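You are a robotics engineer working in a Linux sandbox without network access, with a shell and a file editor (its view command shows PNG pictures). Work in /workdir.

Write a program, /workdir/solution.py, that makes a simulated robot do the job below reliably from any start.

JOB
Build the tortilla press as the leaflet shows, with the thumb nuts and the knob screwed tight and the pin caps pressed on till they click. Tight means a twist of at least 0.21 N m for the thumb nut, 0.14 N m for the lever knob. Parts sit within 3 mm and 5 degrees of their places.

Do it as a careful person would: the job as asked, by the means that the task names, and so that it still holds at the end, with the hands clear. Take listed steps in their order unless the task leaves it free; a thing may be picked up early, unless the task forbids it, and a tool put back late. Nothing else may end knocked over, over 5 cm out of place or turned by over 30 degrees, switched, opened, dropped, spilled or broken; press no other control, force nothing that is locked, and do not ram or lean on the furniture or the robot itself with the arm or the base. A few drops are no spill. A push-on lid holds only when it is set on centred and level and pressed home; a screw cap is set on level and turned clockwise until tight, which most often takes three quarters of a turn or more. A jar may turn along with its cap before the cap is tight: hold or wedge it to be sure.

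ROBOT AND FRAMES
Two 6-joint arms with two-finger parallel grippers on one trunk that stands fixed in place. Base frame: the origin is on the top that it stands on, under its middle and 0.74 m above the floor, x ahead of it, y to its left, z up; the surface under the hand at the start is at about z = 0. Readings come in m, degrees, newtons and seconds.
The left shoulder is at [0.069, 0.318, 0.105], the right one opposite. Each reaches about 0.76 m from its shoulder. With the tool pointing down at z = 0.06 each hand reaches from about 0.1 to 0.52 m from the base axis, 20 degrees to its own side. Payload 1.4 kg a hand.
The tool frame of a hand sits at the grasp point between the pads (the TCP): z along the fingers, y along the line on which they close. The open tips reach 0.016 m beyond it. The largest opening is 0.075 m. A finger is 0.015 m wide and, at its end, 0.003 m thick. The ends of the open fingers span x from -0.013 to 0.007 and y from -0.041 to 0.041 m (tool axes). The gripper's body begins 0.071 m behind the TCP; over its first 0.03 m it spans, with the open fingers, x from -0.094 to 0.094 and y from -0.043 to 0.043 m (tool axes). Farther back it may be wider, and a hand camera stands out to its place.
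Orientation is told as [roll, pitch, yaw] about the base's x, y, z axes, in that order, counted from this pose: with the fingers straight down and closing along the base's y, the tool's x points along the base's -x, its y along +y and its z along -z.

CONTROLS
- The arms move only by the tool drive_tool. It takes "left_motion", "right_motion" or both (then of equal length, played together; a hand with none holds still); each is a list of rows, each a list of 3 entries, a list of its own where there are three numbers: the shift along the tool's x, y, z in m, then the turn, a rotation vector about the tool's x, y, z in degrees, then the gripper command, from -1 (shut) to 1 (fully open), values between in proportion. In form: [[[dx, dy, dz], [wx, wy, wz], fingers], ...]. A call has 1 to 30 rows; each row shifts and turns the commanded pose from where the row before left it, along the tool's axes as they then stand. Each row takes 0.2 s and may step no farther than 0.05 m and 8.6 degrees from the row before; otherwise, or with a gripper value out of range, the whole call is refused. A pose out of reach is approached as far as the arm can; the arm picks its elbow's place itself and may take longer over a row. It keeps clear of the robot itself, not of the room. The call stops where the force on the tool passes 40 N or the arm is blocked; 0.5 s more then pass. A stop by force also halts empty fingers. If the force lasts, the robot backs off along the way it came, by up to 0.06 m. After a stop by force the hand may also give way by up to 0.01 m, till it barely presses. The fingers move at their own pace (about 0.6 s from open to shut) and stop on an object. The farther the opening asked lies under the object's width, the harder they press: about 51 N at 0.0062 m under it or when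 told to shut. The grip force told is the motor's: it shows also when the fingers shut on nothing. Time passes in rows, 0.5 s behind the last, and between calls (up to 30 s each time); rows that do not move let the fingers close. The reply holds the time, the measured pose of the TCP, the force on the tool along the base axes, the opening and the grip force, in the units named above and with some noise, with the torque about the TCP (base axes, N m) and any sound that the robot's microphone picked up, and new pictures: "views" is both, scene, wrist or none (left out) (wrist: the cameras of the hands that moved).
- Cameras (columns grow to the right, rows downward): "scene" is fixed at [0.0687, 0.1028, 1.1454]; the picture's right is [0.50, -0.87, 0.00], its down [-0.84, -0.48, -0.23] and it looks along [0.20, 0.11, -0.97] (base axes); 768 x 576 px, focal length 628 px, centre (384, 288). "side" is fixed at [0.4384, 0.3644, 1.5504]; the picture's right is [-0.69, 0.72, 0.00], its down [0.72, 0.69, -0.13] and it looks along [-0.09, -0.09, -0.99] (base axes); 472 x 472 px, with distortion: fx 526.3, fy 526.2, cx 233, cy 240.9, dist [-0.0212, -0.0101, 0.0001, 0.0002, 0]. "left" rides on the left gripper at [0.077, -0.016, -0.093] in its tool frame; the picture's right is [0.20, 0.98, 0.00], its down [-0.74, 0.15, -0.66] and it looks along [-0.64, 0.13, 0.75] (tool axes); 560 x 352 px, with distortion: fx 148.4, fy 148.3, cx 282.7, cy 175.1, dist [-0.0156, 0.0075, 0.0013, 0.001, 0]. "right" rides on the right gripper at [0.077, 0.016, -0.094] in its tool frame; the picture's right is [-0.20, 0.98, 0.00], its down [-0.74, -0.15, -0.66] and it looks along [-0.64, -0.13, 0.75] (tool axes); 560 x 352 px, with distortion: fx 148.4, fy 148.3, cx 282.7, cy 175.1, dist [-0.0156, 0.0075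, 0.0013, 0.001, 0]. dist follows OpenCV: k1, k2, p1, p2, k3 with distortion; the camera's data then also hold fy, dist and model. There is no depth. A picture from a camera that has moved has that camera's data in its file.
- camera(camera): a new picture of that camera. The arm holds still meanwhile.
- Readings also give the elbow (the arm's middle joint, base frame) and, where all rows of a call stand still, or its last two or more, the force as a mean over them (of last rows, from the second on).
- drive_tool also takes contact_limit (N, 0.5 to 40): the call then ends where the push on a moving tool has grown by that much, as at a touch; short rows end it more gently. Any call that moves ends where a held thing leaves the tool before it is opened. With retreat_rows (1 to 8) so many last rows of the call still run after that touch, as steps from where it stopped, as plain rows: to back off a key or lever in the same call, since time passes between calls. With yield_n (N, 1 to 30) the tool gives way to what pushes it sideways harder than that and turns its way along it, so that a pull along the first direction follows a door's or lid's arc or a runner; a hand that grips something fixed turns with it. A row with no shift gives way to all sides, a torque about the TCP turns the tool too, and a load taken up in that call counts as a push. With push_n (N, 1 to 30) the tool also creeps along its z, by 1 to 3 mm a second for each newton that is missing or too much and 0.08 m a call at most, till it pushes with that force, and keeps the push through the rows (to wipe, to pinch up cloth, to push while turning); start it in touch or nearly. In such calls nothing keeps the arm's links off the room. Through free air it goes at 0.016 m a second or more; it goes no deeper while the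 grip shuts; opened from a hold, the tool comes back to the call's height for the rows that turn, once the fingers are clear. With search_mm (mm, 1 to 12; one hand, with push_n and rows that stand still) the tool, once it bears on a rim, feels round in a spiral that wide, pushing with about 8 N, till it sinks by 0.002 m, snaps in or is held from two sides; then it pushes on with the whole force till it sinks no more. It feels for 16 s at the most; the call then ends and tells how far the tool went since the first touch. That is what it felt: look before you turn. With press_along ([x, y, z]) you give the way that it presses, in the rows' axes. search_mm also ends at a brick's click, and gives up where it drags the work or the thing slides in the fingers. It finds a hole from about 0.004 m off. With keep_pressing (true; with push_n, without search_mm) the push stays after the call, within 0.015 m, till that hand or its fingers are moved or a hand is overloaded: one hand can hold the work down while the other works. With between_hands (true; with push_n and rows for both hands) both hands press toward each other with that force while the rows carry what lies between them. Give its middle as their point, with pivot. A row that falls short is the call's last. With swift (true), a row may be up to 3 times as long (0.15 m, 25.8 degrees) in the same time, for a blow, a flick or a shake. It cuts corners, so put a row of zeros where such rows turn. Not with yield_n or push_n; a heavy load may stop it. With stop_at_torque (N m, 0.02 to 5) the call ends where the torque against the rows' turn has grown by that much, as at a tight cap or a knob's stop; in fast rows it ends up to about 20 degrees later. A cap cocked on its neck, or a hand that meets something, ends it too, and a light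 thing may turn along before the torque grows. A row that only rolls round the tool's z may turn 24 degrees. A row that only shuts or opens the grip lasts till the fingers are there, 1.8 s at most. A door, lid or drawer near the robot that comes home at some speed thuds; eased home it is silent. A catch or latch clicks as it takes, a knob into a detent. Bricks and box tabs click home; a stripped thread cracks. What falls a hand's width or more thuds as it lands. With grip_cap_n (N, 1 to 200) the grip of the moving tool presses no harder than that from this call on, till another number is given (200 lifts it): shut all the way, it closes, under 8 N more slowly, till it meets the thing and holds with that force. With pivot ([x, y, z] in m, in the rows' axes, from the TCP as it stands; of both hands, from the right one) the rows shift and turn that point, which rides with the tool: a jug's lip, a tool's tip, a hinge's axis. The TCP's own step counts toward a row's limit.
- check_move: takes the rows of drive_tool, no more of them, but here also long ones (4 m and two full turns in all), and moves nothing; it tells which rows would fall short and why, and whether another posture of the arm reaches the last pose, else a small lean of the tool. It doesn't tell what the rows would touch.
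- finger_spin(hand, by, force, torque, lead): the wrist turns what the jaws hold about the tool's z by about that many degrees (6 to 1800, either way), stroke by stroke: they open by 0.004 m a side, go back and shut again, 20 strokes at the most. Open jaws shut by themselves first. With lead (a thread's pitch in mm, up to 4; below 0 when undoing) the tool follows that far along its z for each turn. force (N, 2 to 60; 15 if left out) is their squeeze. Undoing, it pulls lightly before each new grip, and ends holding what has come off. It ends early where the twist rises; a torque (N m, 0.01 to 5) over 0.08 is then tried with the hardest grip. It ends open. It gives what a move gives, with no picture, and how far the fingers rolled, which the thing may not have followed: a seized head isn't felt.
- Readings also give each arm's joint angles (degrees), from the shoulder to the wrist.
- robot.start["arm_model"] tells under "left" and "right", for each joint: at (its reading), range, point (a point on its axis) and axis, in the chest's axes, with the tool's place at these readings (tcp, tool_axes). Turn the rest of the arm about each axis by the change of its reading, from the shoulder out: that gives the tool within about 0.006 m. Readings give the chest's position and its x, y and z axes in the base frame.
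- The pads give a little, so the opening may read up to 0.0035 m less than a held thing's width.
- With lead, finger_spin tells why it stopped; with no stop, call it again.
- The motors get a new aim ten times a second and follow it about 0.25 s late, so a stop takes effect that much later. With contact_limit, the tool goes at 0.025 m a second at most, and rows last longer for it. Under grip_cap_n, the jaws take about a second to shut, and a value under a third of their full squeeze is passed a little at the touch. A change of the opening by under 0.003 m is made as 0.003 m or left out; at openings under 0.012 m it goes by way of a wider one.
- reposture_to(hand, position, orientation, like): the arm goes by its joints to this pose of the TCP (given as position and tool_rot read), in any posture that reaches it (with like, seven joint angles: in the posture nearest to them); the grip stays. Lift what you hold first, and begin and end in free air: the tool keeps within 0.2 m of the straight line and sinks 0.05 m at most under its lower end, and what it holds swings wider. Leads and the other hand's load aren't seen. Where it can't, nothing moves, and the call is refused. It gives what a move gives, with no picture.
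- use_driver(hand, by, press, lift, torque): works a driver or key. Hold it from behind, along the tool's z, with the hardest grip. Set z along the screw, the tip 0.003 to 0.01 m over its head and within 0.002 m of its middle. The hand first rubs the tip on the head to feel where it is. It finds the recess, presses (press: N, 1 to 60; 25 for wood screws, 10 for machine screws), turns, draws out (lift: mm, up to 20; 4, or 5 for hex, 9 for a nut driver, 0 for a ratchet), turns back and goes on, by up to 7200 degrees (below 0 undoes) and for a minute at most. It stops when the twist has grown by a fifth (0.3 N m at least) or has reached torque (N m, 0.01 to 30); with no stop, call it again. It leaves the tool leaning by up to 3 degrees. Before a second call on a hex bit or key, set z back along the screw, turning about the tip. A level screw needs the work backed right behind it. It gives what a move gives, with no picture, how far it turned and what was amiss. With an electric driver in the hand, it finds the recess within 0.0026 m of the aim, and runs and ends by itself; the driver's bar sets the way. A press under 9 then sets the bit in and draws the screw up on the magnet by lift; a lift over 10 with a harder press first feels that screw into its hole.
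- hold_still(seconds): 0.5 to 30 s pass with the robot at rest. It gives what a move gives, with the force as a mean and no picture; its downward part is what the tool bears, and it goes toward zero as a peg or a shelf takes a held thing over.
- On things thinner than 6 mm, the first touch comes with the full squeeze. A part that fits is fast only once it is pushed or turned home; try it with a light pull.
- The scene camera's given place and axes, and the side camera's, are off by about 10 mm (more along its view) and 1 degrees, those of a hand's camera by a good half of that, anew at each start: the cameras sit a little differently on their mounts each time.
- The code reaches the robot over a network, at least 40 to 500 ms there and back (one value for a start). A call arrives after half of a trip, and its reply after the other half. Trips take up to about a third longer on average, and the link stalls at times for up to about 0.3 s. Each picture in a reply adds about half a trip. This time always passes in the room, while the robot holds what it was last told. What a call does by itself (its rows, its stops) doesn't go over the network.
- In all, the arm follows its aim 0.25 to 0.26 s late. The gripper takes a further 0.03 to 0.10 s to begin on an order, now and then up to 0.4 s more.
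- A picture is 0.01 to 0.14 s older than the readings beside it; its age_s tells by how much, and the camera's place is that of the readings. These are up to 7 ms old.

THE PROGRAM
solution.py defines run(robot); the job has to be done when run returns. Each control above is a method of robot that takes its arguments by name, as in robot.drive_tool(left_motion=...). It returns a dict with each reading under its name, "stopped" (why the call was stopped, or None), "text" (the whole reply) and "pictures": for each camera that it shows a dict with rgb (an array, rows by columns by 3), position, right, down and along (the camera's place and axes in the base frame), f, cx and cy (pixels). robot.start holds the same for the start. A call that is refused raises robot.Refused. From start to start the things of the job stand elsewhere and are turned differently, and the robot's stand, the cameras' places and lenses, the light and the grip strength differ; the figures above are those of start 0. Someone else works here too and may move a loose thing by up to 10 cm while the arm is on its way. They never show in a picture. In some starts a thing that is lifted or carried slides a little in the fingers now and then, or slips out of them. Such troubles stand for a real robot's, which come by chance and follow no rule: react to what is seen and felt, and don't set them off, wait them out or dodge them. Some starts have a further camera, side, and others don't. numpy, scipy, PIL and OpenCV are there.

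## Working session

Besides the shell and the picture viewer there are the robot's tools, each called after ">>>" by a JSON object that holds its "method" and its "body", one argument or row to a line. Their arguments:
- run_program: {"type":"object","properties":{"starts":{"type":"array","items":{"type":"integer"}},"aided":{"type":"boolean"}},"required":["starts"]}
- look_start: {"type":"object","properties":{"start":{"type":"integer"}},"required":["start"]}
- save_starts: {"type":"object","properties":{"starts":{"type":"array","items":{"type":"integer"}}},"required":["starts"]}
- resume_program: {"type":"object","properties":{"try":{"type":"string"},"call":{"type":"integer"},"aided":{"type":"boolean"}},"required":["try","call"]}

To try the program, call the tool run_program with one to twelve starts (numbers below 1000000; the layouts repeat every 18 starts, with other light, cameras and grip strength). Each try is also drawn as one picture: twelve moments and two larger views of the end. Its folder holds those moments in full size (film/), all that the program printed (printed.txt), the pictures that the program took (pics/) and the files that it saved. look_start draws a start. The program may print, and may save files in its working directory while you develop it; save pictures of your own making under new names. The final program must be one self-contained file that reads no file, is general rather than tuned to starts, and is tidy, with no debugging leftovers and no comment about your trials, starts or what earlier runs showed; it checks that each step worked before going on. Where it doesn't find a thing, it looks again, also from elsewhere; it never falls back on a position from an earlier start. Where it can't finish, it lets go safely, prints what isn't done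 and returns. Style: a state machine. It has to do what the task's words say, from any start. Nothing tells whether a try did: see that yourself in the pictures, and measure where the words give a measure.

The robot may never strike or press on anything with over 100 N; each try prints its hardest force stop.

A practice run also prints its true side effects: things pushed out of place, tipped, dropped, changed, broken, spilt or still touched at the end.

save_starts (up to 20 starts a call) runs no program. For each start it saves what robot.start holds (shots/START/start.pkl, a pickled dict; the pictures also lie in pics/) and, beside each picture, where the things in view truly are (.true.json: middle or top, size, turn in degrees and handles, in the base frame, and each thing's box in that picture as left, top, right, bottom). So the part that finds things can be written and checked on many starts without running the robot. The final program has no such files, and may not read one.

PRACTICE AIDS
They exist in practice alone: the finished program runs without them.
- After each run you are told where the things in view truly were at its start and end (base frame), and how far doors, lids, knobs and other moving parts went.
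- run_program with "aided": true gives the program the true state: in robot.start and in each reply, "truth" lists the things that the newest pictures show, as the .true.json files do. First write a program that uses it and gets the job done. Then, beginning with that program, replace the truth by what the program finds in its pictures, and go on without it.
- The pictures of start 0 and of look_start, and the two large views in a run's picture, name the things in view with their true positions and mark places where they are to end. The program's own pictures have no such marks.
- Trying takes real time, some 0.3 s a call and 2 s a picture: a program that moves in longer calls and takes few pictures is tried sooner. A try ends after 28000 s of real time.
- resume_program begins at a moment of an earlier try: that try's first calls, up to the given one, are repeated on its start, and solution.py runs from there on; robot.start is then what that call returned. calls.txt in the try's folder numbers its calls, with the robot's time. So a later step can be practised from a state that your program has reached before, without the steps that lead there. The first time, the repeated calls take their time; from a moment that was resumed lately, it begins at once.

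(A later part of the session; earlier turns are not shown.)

View /workdir/tmp/a.png

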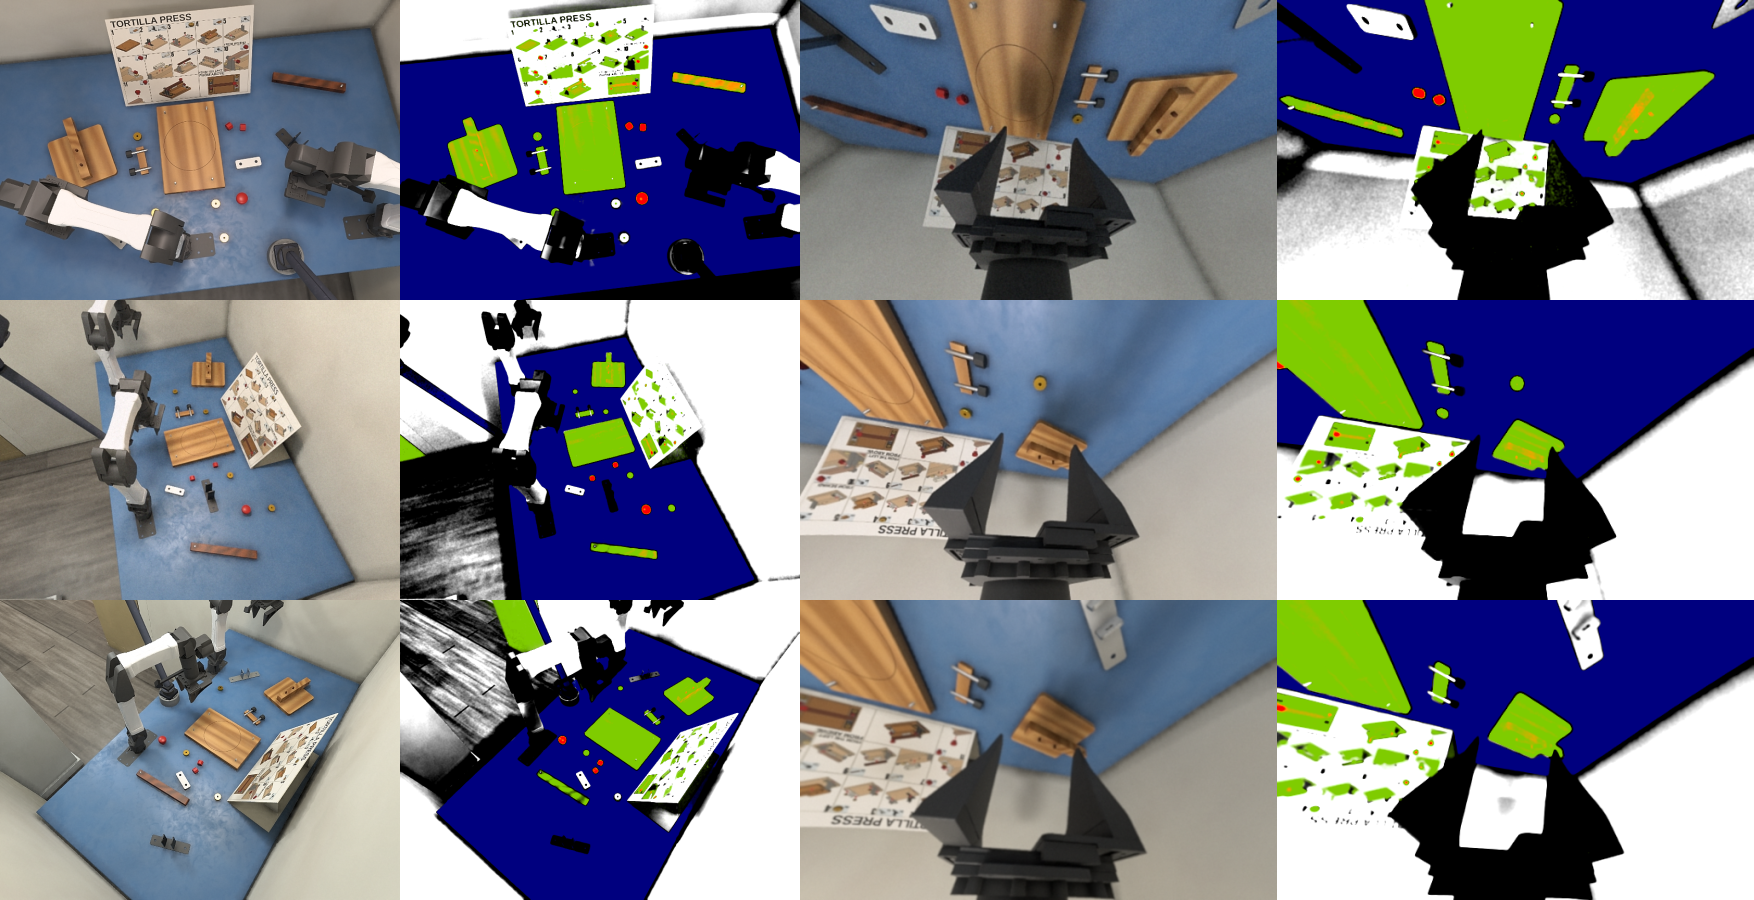

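```bash
cd /workdir; wc src/*
```

```text
  126   516  3480 src/s1_math.py
  286  1652 13033 src/s2_shapes.py
  225  1528 12145 src/s3_vision.py
  116   485  4397 src/s4_belief.py
  203  1319  9849 src/s5_arm.py
  160   909  7935 src/s6_space.py
   90   635  5041 src/s7_grips.py
  240  1382 11799 src/s8_rig.py
  167  1006  8593 src/s9_skills.py
 1613  9432 76272 total
```

```bash
cd /workdir; cat src/s1_math.py src/s2_shapes.py src/s3_vision.py
```

```text
"""Builds the tortilla press with two arms.

The parts are found in the pictures by fitting edge models of them. One Kalman filter holds the
places of the parts together with the errors of the arms and cameras. A planner picks hands, grips
and paths, and a state machine goes through the leaflet's steps, checking each one.

Lengths are in m and angles in degrees, but the part drawings are in mm and twists hold radians.
"""
import itertools
from collections import namedtuple
from functools import cache, cached_property

import cv2
import numpy as np
from scipy.sparse.csgraph import dijkstra
from scipy.spatial import cKDTree
from scipy.spatial.distance import cdist
from scipy.spatial.transform import Rotation

MM = 0.001
DEG = np.pi / 180
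X, Y, Z = np.eye(3)


class Trouble(Exception):
    """A step did not go as planned."""


# ---------------------------------------------------------------------------------------------
# Poses
# ---------------------------------------------------------------------------------------------

def norm(v):
    return np.linalg.norm(v, axis=-1)


def unit(v):
    return v / np.maximum(norm(v), 1e-12)[..., None]


def grid(*axes):
    return np.stack(np.meshgrid(*axes, indexing="ij"), -1).reshape(-1, len(axes))


def pose(R=None, p=(0, 0, 0)):
    T = np.eye(4)
    if R is not None:
        T[:3, :3] = R
    T[:3, 3] = p
    return T


def shift(x=0.0, y=0.0, z=0.0):
    return pose(None, (x, y, z))


def turn(axis, degrees):
    """Poses turned about axis number 0, 1 or 2; takes one angle or an array of them."""
    a = np.radians(degrees)
    i, j = (axis + 1) % 3, (axis + 2) % 3
    T = np.zeros(np.shape(a) + (4, 4))
    T[..., axis, axis] = T[..., 3, 3] = 1
    T[..., i, i] = T[..., j, j] = np.cos(a)
    T[..., j, i] = np.sin(a)
    T[..., i, j] = -T[..., j, i]
    return T


def inv(T):
    U = np.zeros_like(T)
    U[..., :3, :3] = np.swapaxes(T[..., :3, :3], -1, -2)
    U[..., :3, 3] = -(U[..., :3, :3] @ T[..., :3, 3:])[..., 0]
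    U[..., 3, 3] = 1
    return U


def apply(T, points):
    """Moves a point or a list of points by a pose, or by each of a stack of poses."""
    points = np.asarray(points, float)
    origin = T[..., :3, 3] if points.ndim == 1 else T[..., None, :3, 3]
    return points @ np.swapaxes(T[..., :3, :3], -1, -2) + origin


def twist(d):
    """The pose of a shift and a rotation vector; takes one or a stack."""
    d = np.asarray(d, float)
    if d.ndim == 1:
        return pose(cv2.Rodrigues(d[3:])[0], d[:3])
    T = np.tile(np.eye(4), (len(d), 1, 1))
    T[:, :3, :3] = Rotation.from_rotvec(d[:, 3:]).as_matrix()
    T[:, :3, 3] = d[:, :3]
    return T


def untwist(T):
    return np.r_[T[:3, 3], Rotation.from_matrix(T[:3, :3]).as_rotvec()]


def adjoint(T):
    R, (x, y, z) = T[:3, :3], T[:3, 3]
    A = np.zeros((6, 6))
    A[:3, :3] = A[3:, 3:] = R
    A[:3, 3:] = np.array([[0, -z, y], [z, 0, -x], [-y, x, 0]]) @ R
    return A


def between(A, B, shares):
    """Poses on the straight way from A to B."""
    return A @ twist(np.outer(shares, untwist(inv(A) @ B)))


def apart(A, B):
    """The distance and the angle between two poses."""
    d = untwist(inv(A) @ B)
    return norm(d[:3]), norm(d[3:]) / DEG


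def heading(T):
    return np.degrees(np.arctan2(T[1, 0], T[0, 0]))


def spread(mm, degrees):
    """The covariance of a twist from its deviations, each one number or three."""
    return np.diag(np.r_[np.ones(3) * mm * MM, np.ones(3) * degrees * DEG] ** 2)


# ---------------------------------------------------------------------------------------------
# Part drawings (mm). x runs from the lever bracket to the hinge, y along the pins, z up.
# ---------------------------------------------------------------------------------------------

SMOOTH, CREASE, LINE = 0, 1, 2
AXES = {"z": [0, 1, 2], "y": [1, 2, 0]}


def ring(outline, level, axis="z"):
    """A flat outline set at a level: (x, y) points along z, or (z, x) points along y."""
    return np.c_[outline, np.full(len(outline), level)][:, AXES[axis]]


def disc(radius, centre=(0, 0), corners=24):
    a = (np.arange(corners) + 0.5) * 2 * np.pi / corners
    return np.c_[np.cos(a), np.sin(a)] * radius * 2 / (1 + np.cos(np.pi / corners)) + centre


def octagon(across):
    points = disc(1, corners=8)
    return points / points.max() * across / 2


def oblong(u0, u1, v0, v1, radius=0):
    corners = ((u1, v1, -1, -1), (u0, v1, 1, -1), (u0, v0, 1, 1), (u1, v0, -1, 1))
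    points = []
    for k, ((u, v, su, sv), r) in enumerate(zip(corners, np.broadcast_to(radius, 4))):
        a = np.radians(90 * k + np.linspace(0, 90, 5 if r else 1))
        points += list(np.c_[u + r * (su + np.cos(a)), v + r * (sv + np.sin(a))])
    return np.array(points)


class Shape:
    """Convex solids, with points sampled along their edges and a box round each."""

    def __init__(self, step=1.5):
        self.step = step
        self.samples, self.solids, self.boxes = [], [], []

    def edges(self, starts, ends, faces_a, faces_b, kinds, fillets=0.0):
        kinds, fillets = np.broadcast_to(kinds, len(starts)), np.broadcast_to(fillets, len(starts))
        for a, b, face_a, face_b, kind, fillet in zip(starts, ends, faces_a, faces_b, kinds, fillets):
            length = norm(b - a)
            count = max(1, round(length / self.step))
            shares = (np.arange(count)[:, None] + 0.5) / count
            common = np.r_[(b - a) / length, face_a, face_b, kind, length / count * MM, fillet * MM]
            self.samples.append(np.c_[(a + (b - a) * shares) * MM, np.tile(common, (count, 1))])
        return self

    def loft(self, rings, fillet=0.0, sharp=40, unseen=(), rounding=0.0):
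        """A solid through rings of points; those numbered in unseen show no edge."""
        G = np.array(rings, float)
        H = np.roll(G, -1, 1)
        centre = G.mean((0, 1))
        sides = unit(np.cross(H[1:] - G[:-1], G[1:] - H[:-1]))
        outward = (G[1:] + H[1:] + G[:-1] + H[:-1]) / 4 - centre
        sides *= np.sign((outward * sides).sum((1, 2)))[:, None, None]
        ends = [unit(np.cross(G[i] - G[i].mean(0), H[i] - G[i].mean(0)).sum(0)) for i in (0, -1)]
        ends = [e * np.sign(e @ (G[i].mean(0) - centre)) for e, i in zip(ends, (0, -1))]
        faces = [np.broadcast_to(ends[0], G[0].shape), *sides, np.broadcast_to(ends[1], G[0].shape)]
        runs = [(G[i], H[i], faces[i], faces[i + 1]) for i in range(len(G)) if i not in unseen]
        runs += [(G[i], G[i + 1], side, np.roll(side, 1, 0)) for i, side in enumerate(sides)]
        for a, b, face_a, face_b in runs:
            bend = (face_a * face_b).sum(1)
            self.edges(a, b, face_a, face_b, (bend < np.cos(sharp * DEG)) * CREASE, (bend < 0.3) * fillet)
        hull = G.reshape(-1, 3) * MM
        normals = np.vstack([sides.reshape(-1, 3), ends])
        low, high = hull.min(0), hull.max(0)
        middle = (low + high) / 2
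        self.solids.append((normals, (hull @ normals.T).max(0), middle, norm(hull - middle).max()))
        self.boxes.append((middle, (high - low) / 2, rounding * MM))
        return self

    def prism(self, outline, a, b, axis="z", **options):
        return self.loft([ring(outline, a, axis), ring(outline, b, axis)], **options)

    def lathe(self, profile, centre=(0, 0), axis="z", **options):
        rounding = max(r for r, _ in profile) if axis == "z" else 0
        rings = [ring(disc(r, centre), level, axis) for r, level in profile]
        return self.loft(rings, rounding=rounding, **options)

    def circle(self, radius, centre, level, facing, axis="z", kind=CREASE, corners=24):
        """The rim of a hole, or a drawn line, on a flat face."""
        G = ring(disc(radius, centre, corners), level, axis)
        face = ring(np.zeros((corners, 2)), facing, axis)
        return self.edges(G, np.roll(G, -1, 0), face, face, kind)

    def join(self, other, T):
        """Adds the edges and solids of another shape, standing at T."""
        R = T[:3, :3].T
        self.samples.append(np.c_[apply(T, other.points), other.tangents @ R, other.faces_a @ R,
                                  other.faces_b @ R, other.kinds, other.lengths, other.fillets])
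        self.solids += [(normals @ R, offsets + normals @ R @ T[:3, 3], apply(T, middle), radius)
                        for normals, offsets, middle, radius in other.solids]
        return self

    def done(self):
        table = np.vstack(self.samples)
        self.points, self.tangents, self.faces_a, self.faces_b = np.split(table[:, :12], 4, 1)
        self.kinds, self.lengths, self.fillets = table[:, 12:].T
        self.low, self.high = self.points.min(0), self.points.max(0)
        self.middle = (self.low + self.high) / 2
        self.radius = norm(self.points - self.middle).max()
        cells = np.round(self.points / min(0.014, self.radius / 2))
        self.skeleton = self.points[np.unique(cells, axis=0, return_index=True)[1]]
        return self

    def facing(self, eye):
        """Which samples lie on an outline or a crease as seen from eye."""
        sight = eye - self.points
        a, b = (sight * self.faces_a).sum(1) > 0, (sight * self.faces_b).sum(1) > 0
        return np.flatnonzero((a != b) | (a & (self.kinds != SMOOTH)))

    def rounded(self, chosen, eye):
        """Where on their fillets the chosen samples show."""
        points, face_a, face_b = self.points[chosen], self.faces_a[chosen], self.faces_b[chosen]
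        a, b = (((eye - points) * face).sum(1, keepdims=True) for face in (face_a, face_b))
        normals = unit(np.where(a * b > 0, face_a + face_b, face_a * np.abs(b) + face_b * np.abs(a)))
        return points + self.fillets[chosen, None] * (normals - face_a - face_b)

    def hides(self, eye, points, grow=-0.2 * MM):
        """Which points the solids, grown a little, hide from eye."""
        far = norm(points - eye)
        rays = (points - eye) / far[:, None]
        hidden = np.zeros(len(points), bool)
        for normals, offsets, middle, radius in self.solids:
            along = rays @ (middle - eye)
            passing = ((middle - eye) ** 2).sum() - along ** 2 < (radius + 2 * abs(grow)) ** 2
            i = np.flatnonzero(passing & (along - radius < far) & ~hidden)
            if len(i) and (normals @ eye > offsets + grow).any():
                rate = rays[i] @ normals.T
                at = (offsets + grow - normals @ eye) / np.where(np.abs(rate) < 1e-9, 1e-9, rate)
                enter = np.maximum(np.where(rate < 0, at, -1).max(1), 0)
                hidden[i] = enter < np.minimum(np.where(rate >= 0, at, 9).min(1), far[i] - 0.3 * MM)
        return hidden


BOARD_TOP, STUD_TOP, FOOT = 26.0, 41.0, 4.0
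FORK_X, FORK_STUD_Y, FORK_HOLE_Z = -118.0, 57.0, 78.0
HINGE_X, HINGE_STUD_Y, HINGE_HOLE_Z = 118.0, 68.0, 36.0
EAR_INSIDE, EAR_OUTSIDE, EAR_ABOVE_HOLE = 14.9, 18.7, 13.0
PLATE_HOLE_X, RIB_TOP, PEGS_X, PEG_TOP = 118.0, 50.0, -10.0, 62.0
PAD_TOP = 17.0
LEVER_HOLE_X, LEVER_HOLE_Z, LEVER_TOP, LEVER_STUD_X, LEVER_STUD_TOP = -110.0, 11.0, 22.0, 106.5, 33.0
SHANK, PIN_HEAD, CAP_LENGTH = 53.0, 17.0, 18.0
STUDS = [(x, side * y) for x, y in ((FORK_X, FORK_STUD_Y), (HINGE_X, HINGE_STUD_Y))
         for side in (1, -1)]


def stud(shape, centre, bottom, top, radius=2.8):
    profile = [(radius, bottom), (radius, top - 1), (radius - 0.8, top)]
    return shape.lathe(profile, centre, sharp=95, unseen=(0,))


def draw_base():
    shape = Shape(2.5).prism(oblong(-145.1, 145.1, -95.2, 95.2, 4.5), -0.8, BOARD_TOP, fillet=3)
    shape.circle(82, (0, 0), BOARD_TOP, 1, kind=LINE, corners=96)
    for centre in STUDS:
        stud(shape, centre, BOARD_TOP, STUD_TOP)
    return shape


def draw_bracket(reach, stud_y, hole_z):
    shape = Shape().prism(oblong(-18, 18, -reach, reach, 5.2), 0.6, FOOT)
    ear = oblong(FOOT, hole_z + EAR_ABOVE_HOLE, -13.8, 13.8, (4.7, 0, 0, 4.7))
    for side in (-1, 1):
        shape.circle(3.8, (0, side * stud_y), FOOT, 1)
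        shape.prism(ear, side * EAR_INSIDE, side * EAR_OUTSIDE, "y")
        shape.circle(4.8, (hole_z, 0), side * EAR_INSIDE, -side, "y")
        shape.circle(4.8, (hole_z, 0), side * EAR_OUTSIDE, side, "y")
    return shape


def draw_plate():
    shape = Shape(2).prism(oblong(-90, 90, -90, 90, 12), 0.9, 17.2, rounding=12)
    shape.prism(oblong(18, RIB_TOP, -75, 132, (4.7, 4.7, 0, 4.7)), -14.1, 14.1, "y", fillet=0.6)
    for side in (-1, 1):
        shape.circle(4.4, (HINGE_HOLE_Z, PLATE_HOLE_X), side * 14.1, side, "y")
        stud(shape, (PEGS_X + side * 25, 0), RIB_TOP, PEG_TOP, 3.75)
    return shape


def draw_lever():
    shape = Shape().prism(oblong(0.4, LEVER_TOP + 0.2, -123.5, 123.5, 5), -14, 14, "y", fillet=0.5)
    for side in (-1, 1):
        shape.circle(4.3, (LEVER_HOLE_Z, LEVER_HOLE_X), side * 14, side, "y")
    return stud(shape, (LEVER_STUD_X, 0), LEVER_TOP, LEVER_STUD_TOP)


def draw_pad():
    shape = Shape().prism(oblong(-40, 40, -14, 14, 5), 0.7, PAD_TOP, rounding=5)
    return shape.circle(4.65, (-25, 0), PAD_TOP, 1).circle(4.65, (25, 0), PAD_TOP, 1)


def draw_nut():
    shape = Shape().lathe([(13.75, 5), (13.75, 14.6)], fillet=0.75)
    return shape.lathe([(8.5, 0.4), (8.5, 5)], unseen=(1,)).circle(3.1, (0, 0), 15.2, 1, corners=12)


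def draw_knob():
    head = [(17.7, 16.3), (17.7, 28.2), (16.5, 30.6), (9.2, 33.7), (1, 34)]
    return Shape().lathe([(10.6, 0.3), (10.6, 16.3)], unseen=(1,)).lathe(head, sharp=70, fillet=0.6)


def draw_pin():
    """Its origin lies under the head; the shank points along -y."""
    shape = Shape().prism(octagon(21.8), 0, PIN_HEAD, "y", fillet=0.9)
    return shape.lathe([(3.9, 0), (3.9, -45), (2.2, -SHANK)], axis="y", unseen=(0,))


def draw_cap():
    """Its origin lies in the mouth, which faces +y."""
    return Shape().prism(octagon(22), -CAP_LENGTH, 0, "y", fillet=0.9).circle(5.2, (0, 0), 0, 1, "y")


def draw_rest():
    shape = Shape().prism(oblong(-45, 45, -12, 12), 0.7, 8, unseen=(1,))
    for a, b in ((-45, -33.5), (-26.5, 26.5), (33.5, 45)):
        shape.prism(oblong(a, b, -12, 12), 8, 13, unseen=(0,))
    return shape


def draw_leaflet():
    return Shape(4).prism(oblong(0, 3, -210, 210), 0, 297)


def draw_stand():
    """The robot's fixed parts in the base frame."""
    shape = Shape(20).lathe([(52, 0), (52, 115)]).lathe([(25, 115), (25, 400)], (-8, 0))
    shape.prism(oblong(-120, 20, -60, 60), 400, 700)
    for y in (-300, 300):
        shape.prism(oblong(22, 98, y - 103, y + 103), 27, 66)
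        shape.lathe([(45, 0), (45, 110)], (60, y))
    return shape


SHAPES = {
    "base": draw_base().done(),
    "fork": draw_bracket(73, FORK_STUD_Y, FORK_HOLE_Z).done(),
    "hinge": draw_bracket(83.9, HINGE_STUD_Y, HINGE_HOLE_Z).done(),
    "plate": draw_plate().done(),
    "lever": draw_lever().done(),
    "pad": draw_pad().done(),
    "nut": draw_nut().done(),
    "knob": draw_knob().done(),
    "pin": draw_pin().done(),
    "cap": draw_cap().done(),
    "rest": draw_rest().done(),
    "leaflet": draw_leaflet().done(),
}
STAND = draw_stand().done()

# The lines of the two fingers that a hand's camera sees, with y counted outward from the pad.
FINGER_LINES = {
    "carrier": ([(5.8, 2.8, 15.8), (6.35, 7.35, -12.3), (5.85, 23.3, -49), (5.1, 24.2, -68)],
                [(5.8, 2.8, 15.8), (3.6, 0.5, 15.9), (-6.7, -0.2, 13), (-59.4, 3.2, -44.1)]),
    "runner": ([(5.8, 2.4, 15.8), (6.05, 7.4, -12.5), (6.3, 24.8, -54.5), (6.4, 24.75, -62.1)],
               [(5.8, 2.4, 15.8), (4.1, 0.2, 15.9), (-9, -0.2, 13), (-57.3, 2.5, -43.8)]),
}
FINGER_SECTIONS = ((16, 2.6, -7), (-12, 7.5, -30), (-51, 24, -64), (-72, 24.5, -80))


def draw_finger_lines(side, opening):
    shape = Shape()
    for name, outward in (("carrier", side), ("runner", -side)):
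        for line in FINGER_LINES[name]:
            points = (np.array(line) + Y * opening / MM / 2) * (1, outward, 1)
            front = np.tile(X, (len(points) - 1, 1))
            shape.edges(points[:-1], points[1:], front, front, CREASE)
    return shape.done()


def draw_finger(outward):
    shape = Shape(20)
    rings = [[(6.2, 0, z), (6.2, outward * thick, z), (back, outward * thick * 0.6, z), (back, 0, z)]
             for z, thick, back in FINGER_SECTIONS]
    for i in range(len(rings) - 1):
        shape.loft(rings[i:i + 2])
    return shape.prism(oblong(-12, 6.5, *sorted((outward * 24, -outward * 38))), -77, -65).done()


FINGERS = {outward: draw_finger(outward) for outward in (-1, 1)}
PALM = Shape(20).prism(oblong(-87, 6.5, -46, 46), -100, -73).lathe([(32, -200), (32, -100)], (-44, 0))
PALM.done()


# ---------------------------------------------------------------------------------------------
# Pictures, and fitting a shape's edges to one
# ---------------------------------------------------------------------------------------------

PIXEL_CENTRE = np.array([-0.35, -0.31])
OPPONENT_COLOURS = np.array([[0.33, 0.34, 0.33], [0.7, 0, -0.7], [-0.4, 0.8, -0.4]], np.float32)
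FIT_ROUNDS = ((6, (3, 2)), (4, (1.5, 1, 1)), (2.5, (0.8, 0.7)))
Fit = namedtuple("Fit", "offset information pull score size")


def ramp(values, low, high):
    return np.clip((values - low) / (high - low), 0, 1)


class Picture:
    def __init__(self, data):
        self.rgb = data["rgb"]
        self.size = np.array(self.rgb.shape[1::-1])
        self.focal = np.array([data["f"], data.get("fy", data["f"])])
        self.centre = np.array([data["cx"], data["cy"]]) + PIXEL_CENTRE
        self.distortion = np.array(data.get("dist", np.zeros(5)), float)
        axes = np.array([data["right"], data["down"], data["along"]]).T
        self.stated_pose = pose(Rotation.from_matrix(axes).as_matrix(), data["position"])
        self.colours = cv2.GaussianBlur(self.rgb.astype(np.float32) @ OPPONENT_COLOURS.T, (0, 0), 0.6)
        self.maps = {}

    def project(self, points):
        """The pixels of points given in the camera's frame."""
        depth = np.maximum(points[..., 2], 1e-3)
        x, y = (np.clip(points[..., i] / depth, -2.6, 2.6) for i in (0, 1))
        k1, k2, p1, p2, k3 = self.distortion.tolist()
        r2 = x * x + y * y
        scale = 1 + r2 * (k1 + r2 * (k2 + r2 * k3)) + 2 * p1 * y + 2 * p2 * x
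        return np.stack([x * scale + p2 * r2, y * scale + p1 * r2], -1) * self.focal + self.centre

    def rays(self, pixels):
        ideal = (np.asarray(pixels, float) - self.centre) / self.focal
        rays = np.c_[ideal, np.ones(len(ideal))]
        for _ in range(5):
            rays[:, :2] += (pixels - self.project(rays)) / self.focal * 0.8
        return rays

    def shows(self, points, pixels, border=3):
        inside = (pixels > border) & (pixels < self.size - 1 - border)
        return inside[..., 0] & inside[..., 1] & (points[..., 2] > 0.02)

    def sample(self, image, points):
        """An image's values where points of the camera's frame show; zero outside it."""
        pixels = self.project(points)
        shown = self.shows(points, pixels, 1)
        cells = np.rint(pixels).astype(int) * shown[..., None]
        return image[cells[..., 1], cells[..., 0]] * shown

    @cached_property
    def paints(self):
        """For the table and each finish of the parts, how well each pixel matches it (0 to 1)."""
        r, g, b = np.moveaxis(cv2.GaussianBlur(self.rgb.astype(np.float32), (0, 0), 0.8), 2, 0)
        light = r + g + b + 30
        blue, red = (b - r) / light, (r - g) / light
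        bluish = (blue > 0.1) & (light > 200)
        if bluish.mean() > 0.03:
            blue -= np.clip(np.median(blue[bluish]) - 0.165, -0.04, 0.05)
        weights = ramp(blue, 0.05, 0.08) * ramp(light, 150, 220)
        table_blue, table_light = ((cv2.blur(value * weights, (61, 61)) + 0.02 * usual)
                                   / (cv2.blur(weights, (61, 61)) + 0.02)
                                   for value, usual in ((blue, 0.165), (light, 350)))
        shade = light / table_light
        table = ramp(blue / table_blue, 0.4, 0.7) * ramp(shade, 0.3, 0.45) * ramp(shade, 1.6, 1.35)
        warm, scarlet = ramp(blue, -0.04, -0.1), ramp(red, 0.13, 0.22)
        return {"table": table, "any": 1 - table, "red": ramp(red, 0.08, 0.18),
                "wood": warm * ramp(red, 0.28, 0.2), "grey": (1 - table) * (1 - warm),
                "white": (1 - table) * (1 - warm) * ramp(shade, 1, 1.3),
                "brass": np.maximum(warm * (1 - scarlet), ramp(shade, 1.3, 1.6))}

    def across(self, points, tangents):
        """Unit normals, in the picture, of edges through points."""
        along = unit(self.project(points + tangents * 1e-4) - self.project(points))
        return np.stack([-along[..., 1], along[..., 0]], -1)

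    def motion(self, points, normals):
        """How far each edge point moves along its normal for a twist in the camera's frame."""
        pixels = self.project(points)
        pull = np.stack([((self.project(points + axis * 1e-5) - pixels) * normals).sum(1) / 1e-5
                         for axis in (X, Y, Z)], 1)
        return np.c_[pull, np.cross(points, pull)]

    def outline(self, shape, T, hidden, gap=1.5):
        """The samples of a shape at T that can be seen, about gap pixels apart, with weights."""
        eye = inv(T)[:3, 3]
        chosen = shape.facing(eye)
        points = apply(T, shape.points[chosen])
        pixels = self.project(points)
        ahead = self.project(points + shape.tangents[chosen] @ T[:3, :3].T * 1e-4)
        spans = norm(ahead - pixels) * shape.lengths[chosen] / 1e-4 * self.shows(points, pixels)
        keep = np.diff(np.floor(np.r_[0, np.cumsum(spans)] / gap)) > 0
        keep[keep] = ~shape.hides(eye, shape.points[chosen[keep]])
        keep[keep] = ~hidden(points[keep])
        return chosen[keep], np.clip(spans[keep] / gap, 1, 2)

    def edge_peaks(self, pixels, normals, is_line, reach):
        """Offsets and strengths of the four clearest edges on each normal."""
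        steps = np.arange(-reach - 1.5, reach + 1.51, 0.5)
        middle = pixels[:, None] + normals[:, None] * steps[:, None]
        aside = np.c_[normals[:, 1], -normals[:, 0]][:, None]
        a, b, c = (cv2.remap(self.colours, (middle + k * aside).astype(np.float32), None,
                             cv2.INTER_CUBIC, borderMode=cv2.BORDER_REPLICATE) for k in (-1, 0, 1))
        profile = (a + b + c) / 3
        step = norm(profile[:, 4:] - profile[:, :-4]) / 2 + norm(profile[:, 3:-1] - profile[:, 1:-3])
        dip = 2 * (profile[:, 4:, 0] + profile[:, :-4, 0] - 2 * profile[:, 2:-2, 0])
        response = np.where(is_line[:, None], dip, step)
        before, here, after = response[:, :-2], response[:, 1:-1], response[:, 2:]
        strength = np.maximum(here - 1.5 * norm(c - a)[:, 3:-3] - 4, 0) * (here > before) * (here >= after)
        bend = np.maximum(2 * here - before - after, 1e-6)
        offsets = steps[3:-3] + np.clip(0.25 * (after - before) / bend, -0.5, 0.5)
        best = np.argsort(-strength, axis=1)[:, :4]
        return np.take_along_axis(offsets, best, 1), np.take_along_axis(strength, best, 1)

    def edge_maps(self, blur):
        """For eight directions, how near each pixel is to an edge running that way."""
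        if blur not in self.maps:
            gx, gy = (cv2.Sobel(self.colours, cv2.CV_32F, *d) / 8 for d in ((1, 0), (0, 1)))
            xx, xy, yy = (cv2.GaussianBlur((a * b).sum(2), (0, 0), 0.8)
                          for a, b in ((gx, gx), (gx, gy), (gy, gy)))
            width = 2 * (blur // 2) + 1
            maps = []
            for angle in np.arange(8) * np.pi / 4:
                power = (xx - yy) * float(np.cos(angle)) + 2 * xy * float(np.sin(angle)) - 0.4 * (xx + yy)
                edge = np.maximum(np.sqrt(np.maximum(power, 0) / 0.6) - 1.5, 0)
                edge /= edge + 6
                near = cv2.GaussianBlur(cv2.dilate(edge, np.ones((width, width))), (0, 0), blur * 0.6)
                maps.append(near - 0.7 * cv2.blur(edge, (6 * width + 1, 6 * width + 1)))
            self.maps[blur] = np.array(maps)
        return self.maps[blur]

    def rough_scores(self, points, tangents, poses, blur):
        """How well edge points meet the picture's edges under each of many poses."""
        maps, scores = self.edge_maps(blur), []
        for some in np.array_split(poses, 1 + len(poses) * len(points) // 40000):
            placed = apply(some, points)
            pixels = self.project(placed)
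            along = self.project(placed + tangents @ np.swapaxes(some[:, :3, :3], 1, 2) * 1e-4) - pixels
            direction = np.rint(np.arctan2(along[..., 0], -along[..., 1]) / np.pi * 8).astype(int) % 8
            shown = self.shows(placed, pixels, 1)
            cells = np.rint(pixels).astype(int) * shown[..., None]
            scores.append((maps[direction, cells[..., 1], cells[..., 0]] * shown).mean(1))
        return np.concatenate(scores)


def match_edges(offsets, strengths, expected, sigma):
    """For each point, the miss to its likeliest edge and how good that match is."""
    misses = offsets - expected[:, None]
    quality = strengths / (strengths + 20) * np.exp(-0.5 * (misses / sigma) ** 2)
    best = quality.argmax(1)[:, None]
    return np.take_along_axis(misses, best, 1)[:, 0], np.take_along_axis(quality, best, 1)[:, 0]


def refine(picture, shape, T, prior, hidden, offset):
    """Pulls the shape, at T @ twist(offset) in the camera's frame, onto the picture's edges."""
    stiffness = np.linalg.inv(prior)
    for reach, sigmas in FIT_ROUNDS:
        U = T @ twist(offset)
        chosen, weights = picture.outline(shape, U, hidden)
        if len(chosen) < 8:
            return None
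        points = apply(U, shape.rounded(chosen, inv(U)[:3, 3]))
        pixels = picture.project(points)
        normals = picture.across(points, shape.tangents[chosen] @ U[:3, :3].T)
        motion = picture.motion(points, normals) @ adjoint(U)
        motion[:, :3] = motion[:, :3] @ twist(offset)[:3, :3].T
        pairs = cKDTree(pixels).query_pairs(3.0, output_type="ndarray")
        a, b = pairs.T
        beside = np.abs(((pixels[a] - pixels[b]) * normals[a]).sum(1)) > 0.5
        crowded = np.unique(pairs[beside & (np.abs((normals[a] * normals[b]).sum(1)) > 0.92)])
        weights[crowded] *= 0.2
        peaks = picture.edge_peaks(pixels, normals, shape.kinds[chosen] == LINE, reach)
        step = np.zeros(6)
        for sigma in np.repeat(sigmas, 2):
            misses, quality = match_edges(*peaks, motion @ step, sigma)
            trust = weights * quality / max(sigma, 1) ** 2 / (1 + weights.sum() / 600)
            information = motion.T @ (motion * trust[:, None])
            step += np.linalg.solve(information + stiffness,
                                    motion.T @ (trust * misses) - stiffness @ (offset + step))
        offset = offset + step
    quality = match_edges(*peaks, motion @ step, 0.8)[1]
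    return Fit(offset, information, (information + stiffness) @ offset,
               weights @ quality / weights.sum(), weights.sum())


def first_guesses(picture, shape, T, prior, hidden):
    """Offsets to refine from: where the prior is wide, the best of a grid laid over it."""
    chosen = picture.outline(shape, T, hidden, gap=3)[0]
    if len(chosen) < 5:
        return []
    chosen = chosen[::1 + len(chosen) // 90]
    points = apply(T, shape.points[chosen])
    motion = picture.motion(points, picture.across(points, shape.tangents[chosen] @ T[:3, :3].T))
    root = np.linalg.cholesky(prior)
    _, pixels, axes = np.linalg.svd(motion @ adjoint(T) @ root / np.sqrt(len(chosen)), False)
    if pixels[0] < 1.5:
        return [np.zeros(6)]
    for blur in (2, 3, 4, 6, 8, 12):
        counts = np.floor(3.2 * pixels / blur / 0.9).astype(int)
        if np.prod(2 * counts + 1) < 9000:
            break
    trials = grid(*(np.arange(-n, n + 1) * 0.9 * blur / max(p, 1e-3) for n, p in zip(counts, pixels)))
    trials = trials[norm(trials) < 3.8]
    offsets = trials @ axes @ root.T
    scores = picture.rough_scores(shape.points[chosen], shape.tangents[chosen], T @ twist(offsets), blur)
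    scores -= 0.003 * norm(trials) ** 2
    guesses = []
    while len(guesses) < 3 and scores.max() > -1:
        best = scores.argmax()
        guesses.append(offsets[best])
        scores[norm((trials - trials[best]) * pixels) < 2 * blur] = -9
    return guesses


def fit_shape(picture, shape, T, prior, hidden):
    """The best fit of a shape near T, or None where too little of it is in view."""
    guesses = first_guesses(picture, shape, T, prior, hidden)
    fits = [refine(picture, shape, T, prior, hidden, guess) for guess in guesses]
    return max(filter(None, fits), default=None,
               key=lambda fit: fit.score - 0.004 * fit.offset @ np.linalg.solve(prior, fit.offset))
```

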